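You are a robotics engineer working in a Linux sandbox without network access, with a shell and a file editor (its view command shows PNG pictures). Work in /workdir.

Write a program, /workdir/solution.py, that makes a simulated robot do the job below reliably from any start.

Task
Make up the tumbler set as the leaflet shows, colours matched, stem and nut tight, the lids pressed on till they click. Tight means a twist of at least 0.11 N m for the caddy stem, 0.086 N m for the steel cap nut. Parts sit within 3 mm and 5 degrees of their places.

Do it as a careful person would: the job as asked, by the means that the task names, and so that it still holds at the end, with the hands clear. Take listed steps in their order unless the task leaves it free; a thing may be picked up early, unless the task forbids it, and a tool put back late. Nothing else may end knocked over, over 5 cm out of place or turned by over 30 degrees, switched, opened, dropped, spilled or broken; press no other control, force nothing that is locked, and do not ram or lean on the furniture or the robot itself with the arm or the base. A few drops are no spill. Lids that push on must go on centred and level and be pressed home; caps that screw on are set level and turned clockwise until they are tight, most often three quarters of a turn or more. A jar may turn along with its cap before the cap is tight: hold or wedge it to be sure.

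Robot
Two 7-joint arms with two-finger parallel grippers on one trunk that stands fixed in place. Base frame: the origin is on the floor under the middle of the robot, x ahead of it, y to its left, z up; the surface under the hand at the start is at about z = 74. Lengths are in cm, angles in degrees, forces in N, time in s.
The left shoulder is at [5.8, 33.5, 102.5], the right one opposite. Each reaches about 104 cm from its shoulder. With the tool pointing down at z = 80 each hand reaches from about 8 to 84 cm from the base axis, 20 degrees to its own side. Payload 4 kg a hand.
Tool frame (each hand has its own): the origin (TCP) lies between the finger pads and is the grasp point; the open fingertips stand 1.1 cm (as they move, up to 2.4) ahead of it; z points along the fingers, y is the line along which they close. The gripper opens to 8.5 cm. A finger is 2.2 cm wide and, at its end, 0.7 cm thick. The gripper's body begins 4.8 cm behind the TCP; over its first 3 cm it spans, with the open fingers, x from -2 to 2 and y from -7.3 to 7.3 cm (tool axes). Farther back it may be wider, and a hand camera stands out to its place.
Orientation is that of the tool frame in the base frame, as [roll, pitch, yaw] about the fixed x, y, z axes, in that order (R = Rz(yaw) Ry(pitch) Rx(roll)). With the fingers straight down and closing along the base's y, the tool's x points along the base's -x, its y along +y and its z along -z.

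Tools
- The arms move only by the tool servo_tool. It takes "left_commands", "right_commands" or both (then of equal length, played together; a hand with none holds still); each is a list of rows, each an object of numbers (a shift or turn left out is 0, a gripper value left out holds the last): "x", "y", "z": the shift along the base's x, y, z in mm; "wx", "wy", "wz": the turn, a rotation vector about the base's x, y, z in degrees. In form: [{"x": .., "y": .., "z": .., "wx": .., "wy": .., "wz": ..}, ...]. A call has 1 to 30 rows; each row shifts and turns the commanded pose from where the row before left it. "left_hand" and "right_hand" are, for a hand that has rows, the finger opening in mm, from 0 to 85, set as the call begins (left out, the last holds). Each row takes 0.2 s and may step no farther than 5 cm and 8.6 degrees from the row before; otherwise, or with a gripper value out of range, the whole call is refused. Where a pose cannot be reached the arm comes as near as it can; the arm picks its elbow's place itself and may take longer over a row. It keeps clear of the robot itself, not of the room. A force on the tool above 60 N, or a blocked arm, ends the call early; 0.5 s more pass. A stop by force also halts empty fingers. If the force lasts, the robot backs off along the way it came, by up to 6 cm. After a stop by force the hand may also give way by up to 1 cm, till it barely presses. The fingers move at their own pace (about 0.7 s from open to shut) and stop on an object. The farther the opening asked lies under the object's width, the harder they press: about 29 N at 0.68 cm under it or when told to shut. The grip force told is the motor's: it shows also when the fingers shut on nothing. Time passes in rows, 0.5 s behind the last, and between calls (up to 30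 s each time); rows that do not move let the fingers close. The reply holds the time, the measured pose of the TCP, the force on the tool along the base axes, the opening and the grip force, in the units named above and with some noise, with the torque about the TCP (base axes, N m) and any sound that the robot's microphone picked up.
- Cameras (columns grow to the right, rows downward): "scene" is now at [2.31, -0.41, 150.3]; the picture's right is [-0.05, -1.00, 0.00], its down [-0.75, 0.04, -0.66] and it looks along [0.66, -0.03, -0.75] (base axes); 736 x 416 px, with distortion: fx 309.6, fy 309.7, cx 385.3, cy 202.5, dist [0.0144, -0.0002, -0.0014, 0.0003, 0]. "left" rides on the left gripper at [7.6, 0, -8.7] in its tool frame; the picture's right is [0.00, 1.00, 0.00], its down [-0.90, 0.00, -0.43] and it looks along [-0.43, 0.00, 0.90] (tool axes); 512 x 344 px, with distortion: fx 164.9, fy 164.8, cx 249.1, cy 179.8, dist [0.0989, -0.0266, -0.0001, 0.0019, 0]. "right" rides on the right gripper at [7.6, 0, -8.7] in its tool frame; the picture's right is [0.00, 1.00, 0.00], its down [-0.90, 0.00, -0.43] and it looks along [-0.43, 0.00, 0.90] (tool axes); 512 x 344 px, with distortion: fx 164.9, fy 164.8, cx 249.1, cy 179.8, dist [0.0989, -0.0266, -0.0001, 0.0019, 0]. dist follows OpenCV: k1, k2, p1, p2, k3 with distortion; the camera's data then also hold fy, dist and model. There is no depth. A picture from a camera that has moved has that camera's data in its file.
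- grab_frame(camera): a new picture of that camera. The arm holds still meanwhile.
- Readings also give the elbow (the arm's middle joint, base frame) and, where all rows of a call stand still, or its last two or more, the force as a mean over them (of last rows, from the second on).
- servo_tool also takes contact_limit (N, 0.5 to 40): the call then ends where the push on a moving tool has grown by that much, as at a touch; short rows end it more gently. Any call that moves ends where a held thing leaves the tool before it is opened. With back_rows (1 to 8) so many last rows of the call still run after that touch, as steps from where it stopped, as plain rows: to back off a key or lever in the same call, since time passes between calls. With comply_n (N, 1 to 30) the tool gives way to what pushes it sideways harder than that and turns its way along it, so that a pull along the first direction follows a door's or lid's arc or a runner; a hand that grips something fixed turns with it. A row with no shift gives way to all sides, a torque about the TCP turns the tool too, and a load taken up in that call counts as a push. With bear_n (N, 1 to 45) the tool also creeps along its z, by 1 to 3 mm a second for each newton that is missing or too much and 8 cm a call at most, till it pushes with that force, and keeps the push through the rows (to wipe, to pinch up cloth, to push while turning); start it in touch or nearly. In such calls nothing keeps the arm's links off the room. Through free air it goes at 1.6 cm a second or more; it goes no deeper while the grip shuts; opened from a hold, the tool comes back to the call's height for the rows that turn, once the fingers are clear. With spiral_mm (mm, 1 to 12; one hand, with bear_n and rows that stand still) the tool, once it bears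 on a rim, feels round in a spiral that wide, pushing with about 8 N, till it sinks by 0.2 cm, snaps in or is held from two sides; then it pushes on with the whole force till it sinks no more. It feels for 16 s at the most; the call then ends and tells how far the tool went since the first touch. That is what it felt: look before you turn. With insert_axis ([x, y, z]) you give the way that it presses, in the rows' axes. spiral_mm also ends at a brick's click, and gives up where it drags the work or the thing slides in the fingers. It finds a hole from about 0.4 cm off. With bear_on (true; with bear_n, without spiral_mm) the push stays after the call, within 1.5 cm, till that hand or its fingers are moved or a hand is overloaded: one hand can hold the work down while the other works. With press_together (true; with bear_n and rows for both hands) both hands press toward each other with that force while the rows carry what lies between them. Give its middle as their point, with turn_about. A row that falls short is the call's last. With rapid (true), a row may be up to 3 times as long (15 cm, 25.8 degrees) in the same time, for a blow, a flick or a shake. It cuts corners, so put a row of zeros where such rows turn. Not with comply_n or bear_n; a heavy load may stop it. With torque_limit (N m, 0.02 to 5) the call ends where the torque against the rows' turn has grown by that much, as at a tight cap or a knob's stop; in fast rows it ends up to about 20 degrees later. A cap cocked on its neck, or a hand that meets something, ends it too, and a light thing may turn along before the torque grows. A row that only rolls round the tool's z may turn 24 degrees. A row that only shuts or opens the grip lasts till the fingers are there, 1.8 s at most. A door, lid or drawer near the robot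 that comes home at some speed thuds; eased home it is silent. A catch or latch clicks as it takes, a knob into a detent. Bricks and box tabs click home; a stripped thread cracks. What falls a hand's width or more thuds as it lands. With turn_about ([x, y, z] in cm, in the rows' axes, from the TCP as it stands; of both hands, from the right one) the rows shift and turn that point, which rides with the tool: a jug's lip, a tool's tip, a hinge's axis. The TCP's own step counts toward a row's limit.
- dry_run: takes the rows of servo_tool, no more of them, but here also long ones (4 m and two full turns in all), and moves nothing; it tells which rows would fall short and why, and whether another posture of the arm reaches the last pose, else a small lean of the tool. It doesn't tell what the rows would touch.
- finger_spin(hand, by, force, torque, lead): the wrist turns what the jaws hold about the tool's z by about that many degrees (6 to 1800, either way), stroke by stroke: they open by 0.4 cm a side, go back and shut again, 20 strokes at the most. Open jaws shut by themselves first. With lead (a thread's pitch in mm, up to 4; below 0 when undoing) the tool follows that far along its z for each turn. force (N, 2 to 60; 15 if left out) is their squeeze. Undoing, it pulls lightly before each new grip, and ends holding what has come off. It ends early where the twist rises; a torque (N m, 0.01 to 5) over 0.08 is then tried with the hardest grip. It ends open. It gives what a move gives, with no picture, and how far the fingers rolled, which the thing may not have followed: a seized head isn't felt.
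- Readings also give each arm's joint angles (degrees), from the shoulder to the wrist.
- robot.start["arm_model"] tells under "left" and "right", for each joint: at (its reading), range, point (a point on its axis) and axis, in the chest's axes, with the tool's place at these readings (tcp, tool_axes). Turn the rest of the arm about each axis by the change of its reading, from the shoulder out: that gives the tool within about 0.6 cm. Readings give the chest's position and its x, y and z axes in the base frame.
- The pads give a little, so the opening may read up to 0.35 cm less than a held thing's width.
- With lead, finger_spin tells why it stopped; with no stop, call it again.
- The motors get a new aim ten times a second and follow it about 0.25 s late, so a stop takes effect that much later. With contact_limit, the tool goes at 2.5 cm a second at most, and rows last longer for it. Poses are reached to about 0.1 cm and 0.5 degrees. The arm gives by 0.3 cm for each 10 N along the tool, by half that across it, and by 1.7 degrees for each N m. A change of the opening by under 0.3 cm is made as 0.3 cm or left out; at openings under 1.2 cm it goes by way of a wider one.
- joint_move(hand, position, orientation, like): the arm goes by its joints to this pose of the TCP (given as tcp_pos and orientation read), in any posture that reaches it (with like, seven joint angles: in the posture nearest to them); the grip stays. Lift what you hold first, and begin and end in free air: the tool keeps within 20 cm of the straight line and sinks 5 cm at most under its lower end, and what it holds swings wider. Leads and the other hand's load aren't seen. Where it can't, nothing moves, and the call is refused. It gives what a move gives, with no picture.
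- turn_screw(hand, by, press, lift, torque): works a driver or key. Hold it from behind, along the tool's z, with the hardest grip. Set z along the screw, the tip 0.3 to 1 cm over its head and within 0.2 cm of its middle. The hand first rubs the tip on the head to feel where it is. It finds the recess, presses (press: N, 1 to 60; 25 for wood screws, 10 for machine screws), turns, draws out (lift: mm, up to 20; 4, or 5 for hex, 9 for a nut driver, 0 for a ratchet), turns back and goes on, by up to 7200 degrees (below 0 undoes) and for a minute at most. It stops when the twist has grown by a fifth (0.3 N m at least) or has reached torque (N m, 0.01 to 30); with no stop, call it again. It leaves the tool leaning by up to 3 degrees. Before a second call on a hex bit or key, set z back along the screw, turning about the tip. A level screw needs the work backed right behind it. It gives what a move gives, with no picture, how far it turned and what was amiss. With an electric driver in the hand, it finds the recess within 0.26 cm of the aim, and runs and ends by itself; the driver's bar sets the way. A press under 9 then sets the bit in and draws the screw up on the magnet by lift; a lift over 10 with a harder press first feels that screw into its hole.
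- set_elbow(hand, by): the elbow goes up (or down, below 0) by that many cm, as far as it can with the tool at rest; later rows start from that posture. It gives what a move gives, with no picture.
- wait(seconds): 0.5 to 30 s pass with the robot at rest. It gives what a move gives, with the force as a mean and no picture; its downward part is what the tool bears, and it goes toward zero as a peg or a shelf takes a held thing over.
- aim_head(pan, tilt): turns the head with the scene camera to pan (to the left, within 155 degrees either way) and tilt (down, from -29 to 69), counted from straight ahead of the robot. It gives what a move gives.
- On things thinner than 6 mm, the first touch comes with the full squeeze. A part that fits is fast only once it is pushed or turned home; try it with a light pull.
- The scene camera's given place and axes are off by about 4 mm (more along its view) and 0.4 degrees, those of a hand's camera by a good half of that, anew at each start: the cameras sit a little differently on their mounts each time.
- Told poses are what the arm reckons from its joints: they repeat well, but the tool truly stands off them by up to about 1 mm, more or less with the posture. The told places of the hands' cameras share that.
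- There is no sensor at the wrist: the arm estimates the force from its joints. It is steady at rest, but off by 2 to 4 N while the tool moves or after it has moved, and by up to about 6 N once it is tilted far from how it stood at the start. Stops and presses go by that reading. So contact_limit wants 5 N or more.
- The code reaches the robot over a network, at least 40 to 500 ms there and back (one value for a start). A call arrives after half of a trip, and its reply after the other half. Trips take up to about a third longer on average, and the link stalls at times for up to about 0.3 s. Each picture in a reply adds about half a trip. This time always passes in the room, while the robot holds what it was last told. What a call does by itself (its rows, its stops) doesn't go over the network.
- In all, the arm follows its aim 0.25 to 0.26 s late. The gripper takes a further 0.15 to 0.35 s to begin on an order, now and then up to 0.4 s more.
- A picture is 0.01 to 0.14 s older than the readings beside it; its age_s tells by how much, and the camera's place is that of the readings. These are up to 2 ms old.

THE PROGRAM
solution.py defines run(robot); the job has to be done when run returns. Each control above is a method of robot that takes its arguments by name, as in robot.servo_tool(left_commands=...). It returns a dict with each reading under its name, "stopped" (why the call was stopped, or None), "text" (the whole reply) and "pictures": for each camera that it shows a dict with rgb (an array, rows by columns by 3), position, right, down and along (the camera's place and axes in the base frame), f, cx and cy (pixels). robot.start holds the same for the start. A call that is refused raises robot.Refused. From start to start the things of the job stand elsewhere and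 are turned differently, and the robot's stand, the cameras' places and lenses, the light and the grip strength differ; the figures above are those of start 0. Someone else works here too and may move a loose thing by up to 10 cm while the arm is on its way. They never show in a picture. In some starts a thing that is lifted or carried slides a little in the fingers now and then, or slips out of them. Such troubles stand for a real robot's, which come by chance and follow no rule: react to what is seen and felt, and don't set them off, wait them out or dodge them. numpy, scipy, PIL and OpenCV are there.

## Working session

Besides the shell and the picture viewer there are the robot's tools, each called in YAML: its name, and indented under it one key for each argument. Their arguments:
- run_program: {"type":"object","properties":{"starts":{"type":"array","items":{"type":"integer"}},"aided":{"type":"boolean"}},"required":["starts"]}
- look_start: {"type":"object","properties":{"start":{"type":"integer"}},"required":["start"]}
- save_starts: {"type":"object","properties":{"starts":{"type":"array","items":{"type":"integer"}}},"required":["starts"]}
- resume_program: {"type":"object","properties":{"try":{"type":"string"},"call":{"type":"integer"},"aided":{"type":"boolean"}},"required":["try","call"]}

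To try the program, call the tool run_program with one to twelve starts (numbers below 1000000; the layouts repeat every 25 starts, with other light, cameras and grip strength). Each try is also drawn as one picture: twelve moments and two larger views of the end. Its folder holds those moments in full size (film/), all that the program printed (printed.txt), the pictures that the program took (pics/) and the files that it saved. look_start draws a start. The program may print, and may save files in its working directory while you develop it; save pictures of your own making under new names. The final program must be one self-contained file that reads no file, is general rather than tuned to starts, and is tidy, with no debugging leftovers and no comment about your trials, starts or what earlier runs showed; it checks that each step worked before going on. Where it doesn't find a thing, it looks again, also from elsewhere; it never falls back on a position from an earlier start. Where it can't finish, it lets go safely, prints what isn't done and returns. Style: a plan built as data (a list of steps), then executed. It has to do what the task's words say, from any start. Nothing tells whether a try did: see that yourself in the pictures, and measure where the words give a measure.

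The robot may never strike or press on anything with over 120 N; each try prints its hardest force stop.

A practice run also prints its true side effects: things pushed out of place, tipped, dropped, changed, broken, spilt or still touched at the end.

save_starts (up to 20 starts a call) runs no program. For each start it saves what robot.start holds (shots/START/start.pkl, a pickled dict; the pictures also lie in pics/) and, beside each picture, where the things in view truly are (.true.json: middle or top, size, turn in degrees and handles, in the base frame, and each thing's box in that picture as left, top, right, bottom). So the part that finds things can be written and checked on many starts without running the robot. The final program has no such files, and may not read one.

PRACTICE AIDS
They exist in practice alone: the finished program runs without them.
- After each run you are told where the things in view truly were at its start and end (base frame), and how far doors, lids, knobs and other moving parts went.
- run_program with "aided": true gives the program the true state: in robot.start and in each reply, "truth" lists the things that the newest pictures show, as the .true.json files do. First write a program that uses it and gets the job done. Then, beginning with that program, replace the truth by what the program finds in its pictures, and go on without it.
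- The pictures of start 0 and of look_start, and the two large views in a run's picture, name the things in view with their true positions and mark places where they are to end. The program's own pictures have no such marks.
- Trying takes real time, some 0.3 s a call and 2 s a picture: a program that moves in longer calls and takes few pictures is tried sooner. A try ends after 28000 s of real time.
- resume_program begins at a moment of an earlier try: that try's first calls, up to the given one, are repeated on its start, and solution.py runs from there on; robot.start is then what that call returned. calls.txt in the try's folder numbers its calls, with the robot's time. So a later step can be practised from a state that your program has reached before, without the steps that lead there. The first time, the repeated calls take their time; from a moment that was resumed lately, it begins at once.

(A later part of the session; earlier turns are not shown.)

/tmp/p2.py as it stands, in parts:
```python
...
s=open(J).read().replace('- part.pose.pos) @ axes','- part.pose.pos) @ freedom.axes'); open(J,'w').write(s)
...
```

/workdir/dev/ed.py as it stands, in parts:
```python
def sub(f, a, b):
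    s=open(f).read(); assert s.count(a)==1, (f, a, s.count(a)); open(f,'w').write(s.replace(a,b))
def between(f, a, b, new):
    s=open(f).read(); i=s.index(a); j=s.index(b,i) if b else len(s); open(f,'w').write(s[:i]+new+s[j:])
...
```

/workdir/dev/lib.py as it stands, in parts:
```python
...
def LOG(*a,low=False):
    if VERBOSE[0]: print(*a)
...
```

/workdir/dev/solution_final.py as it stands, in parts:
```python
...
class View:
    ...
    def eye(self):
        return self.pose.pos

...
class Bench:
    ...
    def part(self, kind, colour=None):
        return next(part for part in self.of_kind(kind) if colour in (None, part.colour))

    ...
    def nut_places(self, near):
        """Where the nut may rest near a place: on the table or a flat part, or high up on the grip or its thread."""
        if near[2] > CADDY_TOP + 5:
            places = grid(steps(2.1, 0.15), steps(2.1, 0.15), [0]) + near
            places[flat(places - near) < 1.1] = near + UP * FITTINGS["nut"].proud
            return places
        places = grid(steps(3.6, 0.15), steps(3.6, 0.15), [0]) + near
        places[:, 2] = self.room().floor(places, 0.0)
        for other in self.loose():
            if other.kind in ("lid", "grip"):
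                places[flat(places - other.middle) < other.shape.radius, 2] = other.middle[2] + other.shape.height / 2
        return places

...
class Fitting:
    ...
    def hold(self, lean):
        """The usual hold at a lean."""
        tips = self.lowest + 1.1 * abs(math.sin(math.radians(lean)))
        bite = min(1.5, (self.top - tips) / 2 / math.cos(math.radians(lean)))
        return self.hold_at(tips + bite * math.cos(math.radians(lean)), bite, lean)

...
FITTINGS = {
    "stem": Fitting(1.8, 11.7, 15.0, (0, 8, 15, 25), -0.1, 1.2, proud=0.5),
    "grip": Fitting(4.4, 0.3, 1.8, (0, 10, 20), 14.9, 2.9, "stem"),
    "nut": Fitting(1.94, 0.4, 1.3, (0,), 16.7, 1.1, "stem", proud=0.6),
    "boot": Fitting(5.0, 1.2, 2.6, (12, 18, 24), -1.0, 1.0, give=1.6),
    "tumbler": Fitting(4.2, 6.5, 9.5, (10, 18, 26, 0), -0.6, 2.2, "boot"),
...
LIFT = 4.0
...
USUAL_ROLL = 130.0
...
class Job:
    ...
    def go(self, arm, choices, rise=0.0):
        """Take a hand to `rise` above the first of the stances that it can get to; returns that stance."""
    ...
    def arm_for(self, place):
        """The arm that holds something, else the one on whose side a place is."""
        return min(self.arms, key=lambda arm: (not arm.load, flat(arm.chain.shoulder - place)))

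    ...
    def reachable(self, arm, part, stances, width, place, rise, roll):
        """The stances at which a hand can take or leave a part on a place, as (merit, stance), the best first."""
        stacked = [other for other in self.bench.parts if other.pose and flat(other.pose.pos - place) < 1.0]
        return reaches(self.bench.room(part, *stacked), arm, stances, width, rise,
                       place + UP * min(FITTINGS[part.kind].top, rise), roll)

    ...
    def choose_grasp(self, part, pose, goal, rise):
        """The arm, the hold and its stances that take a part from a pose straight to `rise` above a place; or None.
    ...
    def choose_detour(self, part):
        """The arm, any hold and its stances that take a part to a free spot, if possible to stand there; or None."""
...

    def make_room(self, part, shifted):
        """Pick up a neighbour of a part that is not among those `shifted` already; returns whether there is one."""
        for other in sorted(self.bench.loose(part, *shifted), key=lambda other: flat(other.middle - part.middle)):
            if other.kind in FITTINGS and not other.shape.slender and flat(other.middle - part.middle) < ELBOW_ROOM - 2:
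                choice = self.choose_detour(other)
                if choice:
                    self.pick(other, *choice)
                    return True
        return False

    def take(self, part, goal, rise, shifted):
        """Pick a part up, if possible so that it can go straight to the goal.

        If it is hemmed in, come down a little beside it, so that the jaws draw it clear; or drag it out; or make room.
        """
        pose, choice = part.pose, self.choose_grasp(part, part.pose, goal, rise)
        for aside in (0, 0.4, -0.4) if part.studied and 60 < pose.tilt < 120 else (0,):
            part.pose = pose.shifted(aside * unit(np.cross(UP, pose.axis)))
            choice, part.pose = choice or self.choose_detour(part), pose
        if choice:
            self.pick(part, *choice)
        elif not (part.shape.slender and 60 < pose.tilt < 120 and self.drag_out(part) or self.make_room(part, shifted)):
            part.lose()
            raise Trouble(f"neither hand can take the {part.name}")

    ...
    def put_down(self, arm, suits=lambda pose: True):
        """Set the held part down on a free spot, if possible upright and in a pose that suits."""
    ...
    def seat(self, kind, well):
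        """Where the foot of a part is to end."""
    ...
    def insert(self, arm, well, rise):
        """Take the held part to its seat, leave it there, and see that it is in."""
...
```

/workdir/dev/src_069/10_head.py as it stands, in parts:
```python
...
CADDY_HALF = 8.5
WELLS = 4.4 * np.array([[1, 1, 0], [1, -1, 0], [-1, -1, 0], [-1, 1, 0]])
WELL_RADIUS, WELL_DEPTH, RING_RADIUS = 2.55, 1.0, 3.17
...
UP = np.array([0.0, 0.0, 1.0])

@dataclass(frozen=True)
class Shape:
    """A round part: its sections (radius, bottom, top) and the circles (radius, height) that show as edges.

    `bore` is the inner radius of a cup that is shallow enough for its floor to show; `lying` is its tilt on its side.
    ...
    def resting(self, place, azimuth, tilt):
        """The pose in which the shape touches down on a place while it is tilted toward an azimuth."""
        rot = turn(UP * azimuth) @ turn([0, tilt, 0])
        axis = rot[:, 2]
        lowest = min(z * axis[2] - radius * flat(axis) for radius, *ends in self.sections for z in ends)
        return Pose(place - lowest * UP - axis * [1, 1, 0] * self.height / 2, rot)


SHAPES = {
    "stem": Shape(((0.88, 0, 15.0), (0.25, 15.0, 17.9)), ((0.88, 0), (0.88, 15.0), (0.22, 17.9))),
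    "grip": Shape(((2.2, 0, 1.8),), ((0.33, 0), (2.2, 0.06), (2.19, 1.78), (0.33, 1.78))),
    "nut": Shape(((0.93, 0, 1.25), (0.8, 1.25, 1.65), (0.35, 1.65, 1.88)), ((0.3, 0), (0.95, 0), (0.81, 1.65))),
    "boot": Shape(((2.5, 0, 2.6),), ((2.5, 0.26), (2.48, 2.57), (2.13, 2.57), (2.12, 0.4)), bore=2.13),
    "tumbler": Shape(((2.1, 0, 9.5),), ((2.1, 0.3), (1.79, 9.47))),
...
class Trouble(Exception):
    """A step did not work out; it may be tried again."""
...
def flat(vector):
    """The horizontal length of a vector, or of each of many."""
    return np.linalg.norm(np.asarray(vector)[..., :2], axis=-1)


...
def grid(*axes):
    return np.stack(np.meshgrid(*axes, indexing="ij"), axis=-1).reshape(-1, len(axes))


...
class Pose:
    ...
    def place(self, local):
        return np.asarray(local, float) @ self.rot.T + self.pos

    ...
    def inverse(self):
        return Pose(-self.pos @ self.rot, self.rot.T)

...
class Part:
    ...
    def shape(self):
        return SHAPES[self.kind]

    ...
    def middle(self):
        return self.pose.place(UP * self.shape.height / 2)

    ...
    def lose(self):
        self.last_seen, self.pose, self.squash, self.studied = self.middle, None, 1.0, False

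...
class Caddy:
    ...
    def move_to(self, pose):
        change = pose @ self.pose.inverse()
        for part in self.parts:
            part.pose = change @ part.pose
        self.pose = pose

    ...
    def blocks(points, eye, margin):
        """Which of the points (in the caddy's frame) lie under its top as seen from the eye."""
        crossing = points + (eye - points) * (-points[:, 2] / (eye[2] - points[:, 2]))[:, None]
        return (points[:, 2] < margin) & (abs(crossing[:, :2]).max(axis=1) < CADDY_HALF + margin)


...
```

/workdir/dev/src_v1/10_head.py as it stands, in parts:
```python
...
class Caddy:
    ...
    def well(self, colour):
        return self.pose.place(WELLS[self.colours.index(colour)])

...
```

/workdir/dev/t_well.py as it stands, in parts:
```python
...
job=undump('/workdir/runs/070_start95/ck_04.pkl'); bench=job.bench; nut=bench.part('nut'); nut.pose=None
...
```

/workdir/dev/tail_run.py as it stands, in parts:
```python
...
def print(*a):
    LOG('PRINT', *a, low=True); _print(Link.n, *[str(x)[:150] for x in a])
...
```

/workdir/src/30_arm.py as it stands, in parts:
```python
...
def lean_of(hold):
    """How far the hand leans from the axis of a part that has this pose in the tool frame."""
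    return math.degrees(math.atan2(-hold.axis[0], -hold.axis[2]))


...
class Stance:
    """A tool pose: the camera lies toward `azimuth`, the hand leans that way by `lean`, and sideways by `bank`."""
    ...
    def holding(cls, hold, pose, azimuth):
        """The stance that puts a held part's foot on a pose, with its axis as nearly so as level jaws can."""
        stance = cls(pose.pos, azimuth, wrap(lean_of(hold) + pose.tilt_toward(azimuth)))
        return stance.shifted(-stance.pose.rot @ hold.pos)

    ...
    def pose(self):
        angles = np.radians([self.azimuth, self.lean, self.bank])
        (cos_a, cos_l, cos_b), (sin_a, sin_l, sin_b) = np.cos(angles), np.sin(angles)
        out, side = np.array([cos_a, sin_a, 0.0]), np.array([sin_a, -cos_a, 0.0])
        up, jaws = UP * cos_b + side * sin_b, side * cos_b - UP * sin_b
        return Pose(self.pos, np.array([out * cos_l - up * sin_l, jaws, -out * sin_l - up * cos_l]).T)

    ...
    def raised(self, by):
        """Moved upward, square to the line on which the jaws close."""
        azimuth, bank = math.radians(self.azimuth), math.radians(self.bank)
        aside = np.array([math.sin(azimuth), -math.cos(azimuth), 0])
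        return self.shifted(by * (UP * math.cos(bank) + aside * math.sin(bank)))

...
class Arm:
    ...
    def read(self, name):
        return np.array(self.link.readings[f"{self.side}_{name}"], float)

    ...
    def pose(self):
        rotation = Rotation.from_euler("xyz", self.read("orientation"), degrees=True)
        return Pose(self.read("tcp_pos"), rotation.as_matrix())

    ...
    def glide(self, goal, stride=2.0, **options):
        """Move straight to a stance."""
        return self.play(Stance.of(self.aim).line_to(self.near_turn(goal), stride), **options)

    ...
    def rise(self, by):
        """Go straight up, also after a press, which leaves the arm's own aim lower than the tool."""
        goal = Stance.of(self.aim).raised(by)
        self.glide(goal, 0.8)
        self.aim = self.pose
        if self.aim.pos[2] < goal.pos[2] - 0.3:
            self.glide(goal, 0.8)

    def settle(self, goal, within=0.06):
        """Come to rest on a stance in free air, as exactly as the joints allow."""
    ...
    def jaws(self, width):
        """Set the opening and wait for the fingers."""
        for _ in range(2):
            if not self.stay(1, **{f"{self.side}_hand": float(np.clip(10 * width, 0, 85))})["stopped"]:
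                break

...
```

```bash
cd /workdir; sed -n 723,748p src/60_job.py; grep -n "def fit(self, kind" -A36 src/60_job.py; grep -n "def screw_down" -A58 src/60_job.py
```

```text
    def put_down(self, arm, suits=lambda pose: True):
        """Set the held part down on a free spot, if possible upright and in a pose that suits."""
        def suitable(spot, tilt, stances):
            return suits(part.shape.resting(spot, stances[0].azimuth, tilt) if part.shape.slender else Pose(spot))

        part = arm.load
        landings = (landing for side in resting_sides(part) for fussy in (True, False)
                    for landing in islice(self.landings(arm, part, arm.hold, side), 40)
                    if not fussy or suitable(*landing))
        spot, tilt, stances = next((landing for landing in landings if self.way(arm, landing[2], HOVER)), [None] * 3)
        if spot is None:
            raise Trouble(f"there is no place to set the {part.name} down")
        azimuth = self.go(arm, stances, HOVER).azimuth
        self.measure_load(arm, arm.look(), slid=True)
        stance = Stance.holding(arm.hold, part.shape.resting(spot, azimuth, tilt), azimuth)
        LOG("put down", part.name, spot, round(tilt), stance.values, low=True)
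        arm.settle(stance.raised(HOVER), 0.15)
        arm.glide(stance.raised(-0.8), 0.1, contact_limit=5)
        part.pose = arm.pose @ arm.hold
        self.let_go(arm, np.r_[part.pose.pos[:2], spot[2]] if abs(tilt) < 30 and part.kind != "nut" else None)
        arm.rise(LIFT)

    # -- fitting

    def fitted(self, kind, well):
        """The part of a kind that is fitted at a well, or in the middle if that is None."""
864:    def fit(self, kind, well=None):
865-        """Bring a part to its seat; if the part that it goes into has been knocked out, that one first."""
866-        part, rise, base = self.part_for(kind, well), FITTINGS[kind].depth + HOVER, FITTINGS[kind].base
867-        if base and not self.fitted(base, well):
868-            self.fit(base, well)
869-        arm = self.fetch(part, self.seat(kind, well), rise)
870-        if arm:
871-            self.insert(arm, well, rise)
872-        self.bench.caddy.parts.append(part)
873-
874-    def press_lid(self, well):
875-        """Press on the middle of a lid with the fingertips until it clicks."""
876-        lid = self.fitted("lid", well)
877-        arm = self.nearest_arm(lid.pose.pos)
878-        top = lid.pose.place(UP * lid.shape.height)
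879-        stances = pressing_stances(top, PRESSING_WIDTH, (0, 8, 16))
880-        room = self.bench.room(lid, self.fitted("tumbler", well))
881-        found = reaches(room, arm, stances, PRESSING_WIDTH, 2.0, top, arm.read("joint angles")[6])
882-        arm.jaws(PRESSING_WIDTH)
883-        found = sorted(found, key=lambda entry: 0.04 * entry[1].lean - entry[0])
884-        stance = self.go(arm, [entry[1] for entry in found], 2.0)
885-        self.check_caddy(arm)
886-        stance = stance.shifted(lid.pose.place(UP * lid.shape.height) - top)
887-        arm.settle(stance.raised(0.6), 0.15)
888-        for touch in LID_TOUCHES:
889-            arm.glide(stance.raised(-0.5), 0.15, contact_limit=touch)
890-            short = arm.pose.pos[2] - stance.pos[2]
891-            if short < 0.4:
892-                break
893-        for force in LID_PRESSES if abs(short) < 0.4 else ():
894-            if lid.clicked:
895-                break
896-            lid.clicked = "snap" in arm.stay(4, bear_n=force, insert_axis=[0, 0, -1])["text"]
897-            LOG("press", lid.name, round(short, 2), force, arm.read("force"), lid.clicked, low=lid.clicked)
898-        arm.rise(3.0)
899-        if not lid.clicked:
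900-            raise Trouble(f"the {lid.name} does not click")
950:    def screw_down(self, kind):
951-        """Turn a part on its thread until it is tight.
952-
953-        The wrist's torque reading is too rough to tell. But it takes about twice the asked twist to make the
954-        pressed-down caddy turn along, or to make the hardest grip slip; a slip counts once it comes again at once.
955-        """
956-        if not self.fitted(kind, None):
957-            self.fit(kind)
958-        part, fitting, slipped = self.fitted(kind, None), FITTINGS[kind], False
959-        if part.pose.pos[0] > WORKING_X + 4:
960-            self.draw_caddy_near(self.nearest_arm(part.pose.pos))
961-        stances = [Stance.holding(fitting.hold(0), Pose(part.pose.pos), azimuth) for azimuth in range(0, 360, 30)]
962-        arm = max(self.arms, key=lambda arm: min(arm.chain.ease(stances[0].raised(3)), 2)
963-                  - flat(arm.pose.pos - part.pose.pos) / 100)
964-        arm.jaws(fitting.diameter + SLACK)
965-        if flat(arm.pose.pos - part.pose.pos) > 2:
966-            self.go(arm, sorted(stances, key=lambda stance: abs(arm.chain.roll(stance))), LIFT)
967-        for _ in range(16):
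968-            self.regrip(arm, part)
969-            turned, gave = self.stroke(arm, part)
970-            arm.jaws(fitting.diameter + SLACK)
971-            arm.rise(1.0)
972-            LOG("stroke", kind, round(part.turned), gave, low=gave)
973-            if gave == "caddy" or gave and slipped and turned < 7 * SHORT_STEP:
974-                break
975-            slipped = gave == "grip"
976-        else:
977-            raise Trouble(f"the {kind} does not get tight")
978-        arm.rise(3.0)
979-        if part.turned < THREADS[kind][1]:
980-            raise Trouble(f"the {kind} binds before it is down on its seat")
981-        part.pose = Pose(self.seat(kind, None))
982-
983-    # -- getting clear
984-
985-    def back_off(self):
986-        """Let go of anything that is not a load, and lift the hands clear; high if it is not known where a thing is."""
987-        for arm in self.arms:
988-            arm.aim = arm.pose
989-            if not arm.load and arm.read("grasp_force") > 5 and arm.width > 0.2:
990-                arm.jaws(min(arm.width + SLACK, OPEN))
991-            if self.bench.room(arm.load).gap(arm.hand, arm.stance) < 1.5 and arm.chain.ease(arm.stance.raised(3)) > 0:
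992-                arm.rise(3.0)
993-            roll = arm.read("joint angles")[6]
994-            unwound = replace(arm.stance, azimuth=arm.stance.azimuth + arm.chain.outward * math.copysign(30, roll))
995-            if abs(roll) > 168 and self.bench.room(arm.load).gap(arm.hand, unwound) > 1.0:
996-                arm.glide(unwound)
997-            rise = CLEAR_HEIGHT - arm.pose.pos[2]
998-            if (self.bench.lost() or self.bench.caddy.missed) and rise > 1:
999-                self.go(arm, [Stance.of(arm.aim).raised(share * rise) for share in (1, 0.7, 0.4, 0)])
1000-
1001-    def recover(self, trouble):
1002-        """Get ready to try a step again; if a hand was held up, things are not where they were thought to be."""
1003-        self.back_off()
1004-        if self.bench.caddy.missed:
1005-            self.find_caddy_again()
1006-        if isinstance(trouble, Blocked) and all(arm.mount for arm in self.arms):
1007-            for arm in self.arms:
1008-                self.look_over(arm)
```

```bash
cd /workdir; export OMP_NUM_THREADS=1; cat > /tmp/e.py <<'E'
exec(open('/workdir/dev/ed.py').read())
between(H,'''        """Which of the points (in the caddy's frame) lie under its top as seen from the eye."""''','''

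@dataclass
class Band''','''        """Which of the points (in the caddy's frame) lie under its top as seen from the eye, and not down a well."""
        crossing = points + (eye - points) * (-points[:, 2] / (eye[2] - points[:, 2]))[:, None]
        in_well = np.maximum(flat(abs(crossing) - WELLS[0]), flat(abs(points) - WELLS[0])) < WELL_RADIUS - 0.3
        return (points[:, 2] < margin) & (abs(crossing[:, :2]).max(axis=1) < CADDY_HALF + margin) & ~in_well
''')
sub(B,'''            places[flat(places - near) < 1.1] = near + UP * FITTINGS["nut"].proud
            return places
''','''            places[flat(places - near) < 1.1] = near + UP * FITTINGS["nut"].proud
            return places[flat(places - near) < SHAPES["grip"].radius]
''')
E
python /tmp/e.py; sed -n 340,352p src/10_head.py; python dev/t_well.py | tail -22; cat > /tmp/n2.py <<'E'
import sys; sys.path.insert(0,'/workdir/dev')
from t_well import *
w=bench.caddy.pose.place(WELLS[1]); print(w)
for off,az,tilt in [((1.55,0),0,90),((1.55,0),180,90),((1.45,0),90,90),((0,-1.5),90,90),((0,-1.5),0,90),((-1,1),45,90),((0.8,0),0,90),((0,0),0,90),((0,0),0,0),((0.8,0),0,0),((1.55,0),0,0),((0,-1.55),0,0),((0,0),0,180),((1.5,0),0,155)]:
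    nut.pose=nut.shape.resting(w+np.array([*off,-1.0]),az,tilt); nut.studied=True; t=time.time()
    goal=job.seat('nut',None)
    c=job.choose_grasp(nut,nut.pose,goal,2.6); how='direct'
    if not c: c=job.choose_detour(nut); how='detour'
    print(off,az,tilt,nut.middle,c and (how,c[0].side,round(lean_of(c[1])),c[2][0].values),round(time.time()-t,1),flush=True)
E
python /tmp/n2.py
```

```text
        return self.pose.place([UP * STUD_HEIGHT])

    @staticmethod
    def blocks(points, eye, margin):
        """Which of the points (in the caddy's frame) lie under its top as seen from the eye, and not down a well."""
        crossing = points + (eye - points) * (-points[:, 2] / (eye[2] - points[:, 2]))[:, None]
        in_well = np.maximum(flat(abs(crossing) - WELLS[0]), flat(abs(points) - WELLS[0])) < WELL_RADIUS - 0.3
        return (points[:, 2] < margin) & (abs(crossing[:, :2]).max(axis=1) < CADDY_HALF + margin) & ~in_well


@dataclass
class Band:
    """A narrow strip of one colour along some points, with a depth under them: a rim, an edge or a ring."""
(297, 300, 304) [58.09 -6.55 92.72] -> [60.27 -6.17 93.83] [-0.78  0.63 -0.  ] 0.4 128 True
      at well -> [ 64.44 -11.4   76.13] [0.18 0.98 0.  ] 0.72 111 True
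(313, 316, 322) [ 75.65 -20.4   75.32] -> [ 75.25 -19.18  75.53] [ 0.08  1.   -0.  ] 0.24 144 True
      at well -> [ 63.33 -11.15  76.13] [-1.    0.06 -0.  ] 0.56 44 False
(330, 334, 337) [54.35  9.68 75.24] -> [50.85  9.52 74.93] [ 0.71 -0.71  0.  ] 0.24 147 False
      at well -> [ 67.33 -14.43  74.95] [ 0.05  0.21 -0.98] 0.65 33 False
(342, 346, 350) [59.45 -8.57 75.21] -> [ 63.14 -10.56  76.21] [-0.39 -0.02 -0.92] 0.44 107 True
      at well -> [ 63.85 -11.91  76.13] [ 0.29  0.96 -0.  ] 0.44 80 True
(357, 360, 364) [ 62.69 -10.37  75.05] -> [ 63.6  -11.18  76.13] [-1.    0.09 -0.  ] 0.78 123 True
      at well -> [ 63.6  -11.18  76.13] [-1.    0.09 -0.  ] 0.79 123 True
(371, 374, 378) [ 62.01 -16.37  75.07] -> [ 63.23 -17.96  74.93] [ 0.44  0.9  -0.  ] 0.35 85 False
      at well -> [ 63.78 -11.67  76.13] [ 0.12 -0.99  0.  ] 0.67 103 True
(389, 392, 398) [ 64.04 -11.5   74.91] -> [ 64.43 -11.34  76.28] [-0.36 -0.36 -0.86] 0.64 146 True
      at well -> [ 64.45 -11.32  76.27] [-0.39 -0.4  -0.83] 0.67 145 True
(406, 410, 415) [ 58.83 -17.98  75.13] -> [ 60.16 -17.95  74.93] [-0.76  0.65 -0.  ] 0.35 70 False
      at well -> [ 63.65 -11.41  76.14] [-0. -0.  1.] 0.64 92 True
(420, 423, 427) [ 74.85 -24.43  75.3 ] -> [ 71.68 -21.43  75.53] [-0.95  0.31 -0.  ] 0.07 62 True
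      at well -> [ 65.77 -11.85  77.19] [ 0.44  0.4  -0.8 ] 0.47 72 True
(435, 438, 441) [69.18 -4.66 75.02] -> [66.77 -7.65 74.93] [-1. -0.  0.] 0.25 101 False
      at well -> [ 63.63 -10.94  76.13] [-0.94  0.34  0.  ] 0.57 108 True
(446, 450, 454) [ 68.84 -10.82  75.19] -> [ 67.   -10.84  74.93] [ 1.   -0.01 -0.  ] 0.37 56 True
      at well -> [ 63.6  -10.73  76.13] [-0.94  0.34 -0.  ] 0.56 127 True
[ 62.42 -11.13  76.2 ]
(1.55, 0) 0 90 [ 63.97 -11.13  76.13] None 3.1
(1.55, 0) 180 90 [ 63.97 -11.13  76.13] None 3.3
(1.45, 0) 90 90 [ 63.87 -11.13  76.13] None 3.1
(0, -1.5) 90 90 [ 62.42 -12.63  76.13] None 3.3
(0, -1.5) 0 90 [ 62.42 -12.63  76.13] None 3.4
(-1, 1) 45 90 [ 61.42 -10.13  76.13] None 3.4
(0.8, 0) 0 90 [ 63.22 -11.13  76.13] None 3.4
(0, 0) 0 90 [ 62.42 -11.13  76.13] None 3.4
(0, 0) 0 0 [ 62.42 -11.13  76.14] None 5.6
(0.8, 0) 0 0 [ 63.22 -11.13  76.14] None 5.5
(1.55, 0) 0 0 [ 63.97 -11.13  76.14] None 5.2
(0, -1.55) 0 0 [ 62.42 -12.68  76.14] None 5.8
(0, 0) 0 180 [ 62.42 -11.13  76.14] ('detour', 'right', -170, array([ 62.93, -11.04,  78.88,  10.  ,  10.  ,  -0.  ])) 3.2
(1.5, 0) 0 155 [ 63.92 -11.13  76.2 ] ('detour', 'right', -160, array([ 63.35, -11.95,  78.55, -57.5 ,   6.88,  21.47])) 3.9
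```

```bash
cd /workdir; export OMP_NUM_THREADS=1; grep -n "def lose" -A10 src/10_head.py; grep -n "def tip_reach" -A4 src/10_head.py; cat > /tmp/e.py <<'E'
exec(open('/workdir/dev/ed.py').read())
sub(J,'''    def make_room(self, part, shifted):''','''    def fish_out(self, nut, well):
        """Get the nut out of the well with this middle and onto the table, where it has to be found again.

        The fingers fit in beside it only if it lies in the middle. It gets there when the jaws shut just above the rim,
        one way and then the other.
        """
        arm, fitting, mouth = self.arm_for(well), FITTINGS["nut"], 2 * WELL_RADIUS + 0.2
        stances = [Stance.holding(fitting.hold(lean), Pose(well + UP * (0.15 - fitting.lowest)), azimuth)
                   for lean, azimuth in grid([4, 10], range(0, 360, 10))]
        stances = [stance for _, stance in self.reachable(arm, nut, stances, mouth, well, LIFT, USUAL_ROLL)]
        pairs = [pair for pair in permutations(stances, 2) if abs(pair[0].pose.rot[:, 1] @ pair[1].pose.rot[:, 1]) < 0.4]
        nut.lose()
        if not pairs:
            raise Trouble("no hand gets at the nut in its well")
        for stance in pairs[0]:
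            arm.jaws(mouth)
            stance = self.go(arm, [stance], LIFT)
            arm.glide(stance.raised(0.3), 0.5, contact_limit=8)
            arm.settle(stance)
            arm.jaws(fitting.diameter - 0.3)
            LOG("fish", arm.side, stance.values, arm.width, low=True)
        arm.jaws(fitting.diameter + 0.55)
        arm.glide(stance.raised(0.1 - WELL_DEPTH), 0.15, contact_limit=6)
        arm.jaws(0)
        LOG("fished", arm.pose.pos - stance.pos, arm.width, low=True)
        if arm.width < fitting.diameter - 0.6:
            raise Trouble("the jaws missed the nut in its well")
        arm.load, arm.hold, arm.held_width = nut, arm.pose.inverse() @ Pose(well - UP * WELL_DEPTH), arm.width
        arm.rise(LIFT)
        self.put_down(arm)

    def make_room(self, part, shifted):''')
sub(J,'''        pose, choice = part.pose, self.choose_grasp(part, part.pose, goal, rise)
''','''        well = min(self.bench.caddy.pose.place(WELLS), key=lambda well: flat(well - part.middle))
        if part.kind == "nut" and flat(well - part.middle) < WELL_RADIUS:
            return self.fish_out(part, well)
        pose, choice = part.pose, self.choose_grasp(part, part.pose, goal, rise)
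''')
E
python /tmp/e.py; cat > /tmp/n3.py <<'E'
import sys; sys.path.insert(0,'/workdir/dev')
from t_well import *
fitting=FITTINGS['nut']; mouth=5.3
for dy in (0,-5,6.6,11.6):
  bench.caddy.move_to(Pose(np.array([58,-6.6+dy,76.2])))
  for well in bench.caddy.pose.place(WELLS):
    nut.pose=Pose(well-UP); out=[]
    for arm in job.arms:
        stances = [Stance.holding(fitting.hold(lean), Pose(well + UP * (0.15 - fitting.lowest)), azimuth) for lean, azimuth in grid([4, 10], range(0, 360, 10))]
        stances = [stance for _, stance in job.reachable(arm, nut, stances, mouth, well, LIFT, USUAL_ROLL)]
        pairs = [pair for pair in permutations(stances, 2) if abs(pair[0].pose.rot[:, 1] @ pair[1].pose.rot[:, 1]) < 0.4]
        out.append((arm.side+'*'*(arm is job.arm_for(well)),len(stances),pairs and [(int(s.azimuth),round(s.lean)) for s in pairs[0]]))
    print(well,out)
E
python /tmp/n3.py
```

```text
246:    def lose(self):
247-        self.last_seen, self.pose, self.squash, self.studied = self.middle, None, 1.0, False
248-
249-    def outline(self, eye):
250-        """Points on the edges that may show from the eye, and their tangents, in the part's frame."""
251-        points, tangents = [], []
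252-        for radius, height in self.shape.circles:
253-            spokes = ring(max(12, int(radius * 24)))
254-            points.append(spokes * radius + UP * height)
255-            tangents.append(np.cross(UP, spokes))
256-        bearing = math.atan2(eye[1], eye[0])
145:def tip_reach(width):
146-    """How far the fingertips stand ahead of the TCP at an opening."""
147-    return 1.1 + 0.94 * (math.sqrt(5.715 ** 2 - (width / 2 - 0.5) ** 2) - 4.31)
148-
149-
[62.4 -2.2 76.2] [('left', 1, []), ('right*', 2, [(100, 10), (350, 10)])]
[ 62.4 -11.   76.2] [('left', 0, []), ('right*', 2, [(10, 10), (260, 10)])]
[ 53.6 -11.   76.2] [('left', 2, [(170, 10), (280, 10)]), ('right*', 2, [(170, 10), (280, 10)])]
[53.6 -2.2 76.2] [('left', 2, [(190, 10), (80, 10)]), ('right*', 2, [(190, 10), (80, 10)])]
[62.4 -7.2 76.2] [('left', 1, []), ('right*', 2, [(100, 10), (350, 10)])]
[ 62.4 -16.   76.2] [('left', 0, []), ('right*', 2, [(10, 10), (260, 10)])]
[ 53.6 -16.   76.2] [('left', 1, []), ('right*', 2, [(170, 10), (280, 10)])]
[53.6 -7.2 76.2] [('left', 2, [(190, 10), (80, 10)]), ('right*', 2, [(190, 10), (80, 10)])]
[62.4  4.4 76.2] [('left*', 2, [(100, 10), (350, 10)]), ('right', 1, [])]
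[62.4 -4.4 76.2] [('left', 1, []), ('right*', 2, [(10, 10), (260, 10)])]
[53.6 -4.4 76.2] [('left', 2, [(170, 10), (280, 10)]), ('right*', 2, [(170, 10), (280, 10)])]
[53.6  4.4 76.2] [('left*', 2, [(190, 10), (80, 10)]), ('right', 2, [(190, 10), (80, 10)])]
[62.4  9.4 76.2] [('left*', 2, [(350, 10), (100, 10)]), ('right', 0, [])]
[62.4  0.6 76.2] [('left*', 2, [(260, 10), (10, 10)]), ('right', 2, [(260, 10), (10, 10)])]
[53.6  0.6 76.2] [('left*', 2, [(170, 10), (280, 10)]), ('right', 2, [(170, 10), (280, 10)])]
[53.6  9.4 76.2] [('left*', 2, [(190, 10), (80, 10)]), ('right', 2, [(190, 10), (80, 10)])]
```

```bash
cd /workdir; ls; ls dev; wc -l src/*.py; cat dev/build.sh; cat dev/e_slip2.py; cat dev/e_tonut.py; cat dev/tail_run.py
```

```text
__pycache__
dev
pics
runs
shots
solution.py
src
start0
apart.pkl
base0.py
bench_straw.sh
br2.sh
brief.sh
build.sh
cam.py
ck.py
e1.py
e10.py
e11.py
e12.py
e13.py
e14.py
e15.py
e16.py
e17.py
e18.py
e19.py
e2.py
e20.py
e21.py
e22.py
e23.py
e24.py
e3.py
e4.py
e5.py
e6.py
e7.py
e8.py
e9.py
e_blind.py
e_cast.py
e_drop.py
e_drop2.py
e_first.py
e_flip.py
e_giveup.py
e_nut.py
e_slid.py
e_slip.py
e_slip2.py
e_tonut.py
ed.py
endm.py
ex.py
fake.py
kin.py
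lg.sh
lib.py
lint.py
m.png
m2.png
m_right2.npy
meas.py
mm.py
mont.py
plan_all.sh
pm.py
show.py
sol_034.py
solution_049.py
solution_final.py
solution_final_067.py
src_034
src_035
src_036
src_038
src_039
src_040
src_043
src_044
src_046
src_047
src_049
src_049pre
src_052
src_058
src_060
src_063
src_067
src_069
src_v1
st.sh
straw_fits.pkl
straw_new.py
t_aims.py
t_any.py
t_apart.py
t_apart_data.py
t_bal.py
t_cal.py
t_cal2.py
t_cal3.py
t_cal4.py
t_cams.py
t_case.py
t_chart.py
t_ends.py
t_ends2.py
t_ends3.py
t_fallen.py
t_identify.py
t_load.py
t_load2.py
t_load3.py
t_load4.py
t_nut.py
t_nut_data.py
t_plan.py
t_postures.py
t_route.py
t_scene.py
t_seat.py
t_shape.py
t_sight.py
t_slips.py
t_stem.py
t_straw.py
t_straw_data.py
t_straw_one.py
t_straw_show.py
t_straw_take.py
t_study.py
t_study2.py
t_survey.py
t_well.py
tail_exp.py
tail_run.py
truths.py
truths.txt
   367 src/10_head.py
   788 src/20_vision.py
   319 src/30_arm.py
   171 src/40_room.py
   199 src/50_bench.py
  1051 src/60_job.py
    54 src/70_plan.py
  2949 total
#!/bin/bash
# usage: build.sh [tail files...]   (no tails: final build, LOG lines stripped)
cd /workdir
if [ $# -eq 0 ]; then cat src/[0-9]*.py | grep -v '^ *LOG(' > solution.py; else cat src/[0-9]*.py "$@" > solution.py; fi
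python -m py_compile solution.py
cat src/[0-9]*.py | grep -oE '^(def|class) \w+' | sort | uniq -d | sed 's/^/DUPLICATE /'
python -m pyflakes solution.py 2>/dev/null | head
# dev only: lets chosen parts go once, at a random point of their real way; goes on after a failed straw
RND = [None]; VICTIMS = set(); DONE = set()
_sweep = Arm.sweep
def _dropping_sweep(arm, corners):
    part = arm.load
    if part is None or part.name not in VICTIMS or id(part) in DONE or len(corners[0].line_to(corners[-1], 2.5)) < 3: return _sweep(arm, corners)
    DONE.add(id(part))
    stances = [s for a, b in zip(corners, corners[1:]) for s in a.line_to(b, 2.5)]
    k = int(RND[0].integers(0, len(stances)))
    if k: _sweep(arm, [corners[0]] + stances[:k])
    arm.play(stances[k:k + 2], **{arm.side + '_hand': min(85.0, 10 * FITTINGS[part.kind].diameter + 8)})
    part.pose = arm.pose @ arm.hold; arm.load = None
    LOG('DROP', part.name, part.middle, f'{k}/{len(stances)}', low=True)
    part.lose(); arm.stay(4)
    raise Trouble(f'the {part.name} slipped out (on purpose)')
Arm.sweep = _dropping_sweep
def play_steps(job, steps_):
    skipped = set()
    for step in steps_:
        kind, well = (step.arguments + (None, None))[:2] if step.action is not Job.press_lid else ('lid', step.arguments[0])
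        if well in skipped or (kind, well) in skipped: continue
        if not carry_out(job, step):
            print('GAVE UP', step.aim)
            if kind not in ('nut', 'straw', 'lid', 'tumbler', 'boot') or any(a.load for a in job.arms) or job.bench.caddy.missed: return
            part = job.part_for(kind, well)
            if kind == 'straw': part.pose = Pose(job.seat(kind, well)); job.bench.caddy.parts.append(part)
            else: skipped.add(well if well is not None else (kind, well)); part.last_seen = None
    print('END')
def run(robot):
    rnd = RND[0] = np.random.default_rng(SEED + int(100 * robot.start['left_tcp_pos'][0]))
    VICTIMS.update(pick_victims(rnd)); play_steps(Job(robot), make_plan())

def run(robot):
    job, plan = Job(robot), make_plan()
    for step in plan[:5]:
        if not carry_out(job, step):
            print('gave up'); return
    print('nut is on')

# ---------------- dev helpers -----------------
import pickle, time, io, os
np.set_printoptions(precision=2, suppress=True, linewidth=200)
_LOG = open('log.txt', 'a'); _print = print; ROBOT = [object()]; Link.n = 0; CLOCK = [0]
def LOG(*a, low=False):
    _print('!' if low else ' ', Link.n, round(CLOCK[0]), *a, file=_LOG, flush=True)
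def print(*a):
    LOG('PRINT', *a, low=True); _print(Link.n, *[str(x)[:150] for x in a])
_call = Link.call
def _logged(self, control, **k):
    r = _call(self, control, **k); Link.n += 1; CLOCK[0] = r.get('clock', CLOCK[0])
    if control != 'grab_frame':
        h = k.get('hand') or ('left' if 'left_commands' in k else 'right')
        extra = [l for l in r['text'].split('\n') if not l.startswith(('clock', 'left_', 'right_', 'chest', 'head', 'truth')) and 'joints allow' not in l]
        opts = {a: b for a, b in k.items() if not a.endswith('commands') and a not in ('hand', 'like', 'position', 'orientation')}
        txt = '|'.join(extra).replace('; the commanded pose now lies on the row\'s line, as far along as the tool got', '').replace('the force on the tool changed by as much as was asked', 'touch')[:170]
        LOG('    .', control[:5], h[0], opts or '', r[h + '_tcp_pos'], 'F', r[h + '_force'], 'w', r[h + '_width'], r[h + '_grasp_force'], txt, low=bool(txt) and not txt.endswith(('touch', 'snap')))
    return r
Link.call = _logged
KINDS = ('Job', 'Bench', 'Arm', 'Link', 'Chain', 'Pose', 'Part', 'Caddy', 'Stance', 'View', 'Band')
class _P(pickle.Pickler):
    def persistent_id(self, o):
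        if o is ROBOT[0]: return 'robot'
        if isinstance(o, type) and globals().get(o.__name__) is o and o.__name__ in KINDS: return o.__name__
class _U(pickle.Unpickler):
    def persistent_load(self, n): return ROBOT[0] if n == 'robot' else globals()[n]
def dump(o, name):
    with open(name, 'wb') as f: _P(f).dump(o)
def undump(name):
    with open(name, 'rb') as f: return _U(f).load()
def checkpoint(job, tag):
    job.link.readings.pop('pictures', None); job.n = Link.n; dump(job, f'ck_{tag}.pkl'); LOG('CHECKPOINT', tag)
def restore(robot, path):
    ROBOT[0] = robot; job = undump('/workdir/runs/' + path); Link.n = job.n; JOB[0] = job; return job
JOB = [None]; _look = Arm.look
def _saved_look(arm):
    v = _look(arm)
    dump(dict(pic=arm.link.readings['pictures'][arm.side], mount=arm.mount, balance=arm.balance, hand=v.hand, bench=JOB[0].bench, load=arm.load, hold=arm.hold, truth=arm.link.readings.get('truth')), f'v{Link.n:03d}.pkl')
    return v
Arm.look = _saved_look
_carry_out = carry_out
def carry_out(job, step):
    JOB[0] = job; ROBOT[0] = job.link.robot; k = make_plan().index(step)
    checkpoint(job, f'{k:02d}'); LOG('STEP', k, step.aim, 'cpu', round(time.process_time()))
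    return _carry_out(job, step)
def go_on(robot, path, last=99):
    job = restore(robot, path)
    for step in make_plan()[int(path[-6:-4]):last + 1]:
        if not carry_out(job, step): print('gave up'); break
    return job

_study = Job.study
def _logged_study(job, part, place):
    r = _study(job, part, place)
    for t in job.link.readings.get('truth') or []:
        if part.kind in t['name'] and (part.colour in t['name'] or part.colour not in COLOURS): LOG('   truth', t['centre'], t.get('tilt'), low=True)
    return r
Job.study = _logged_study
```

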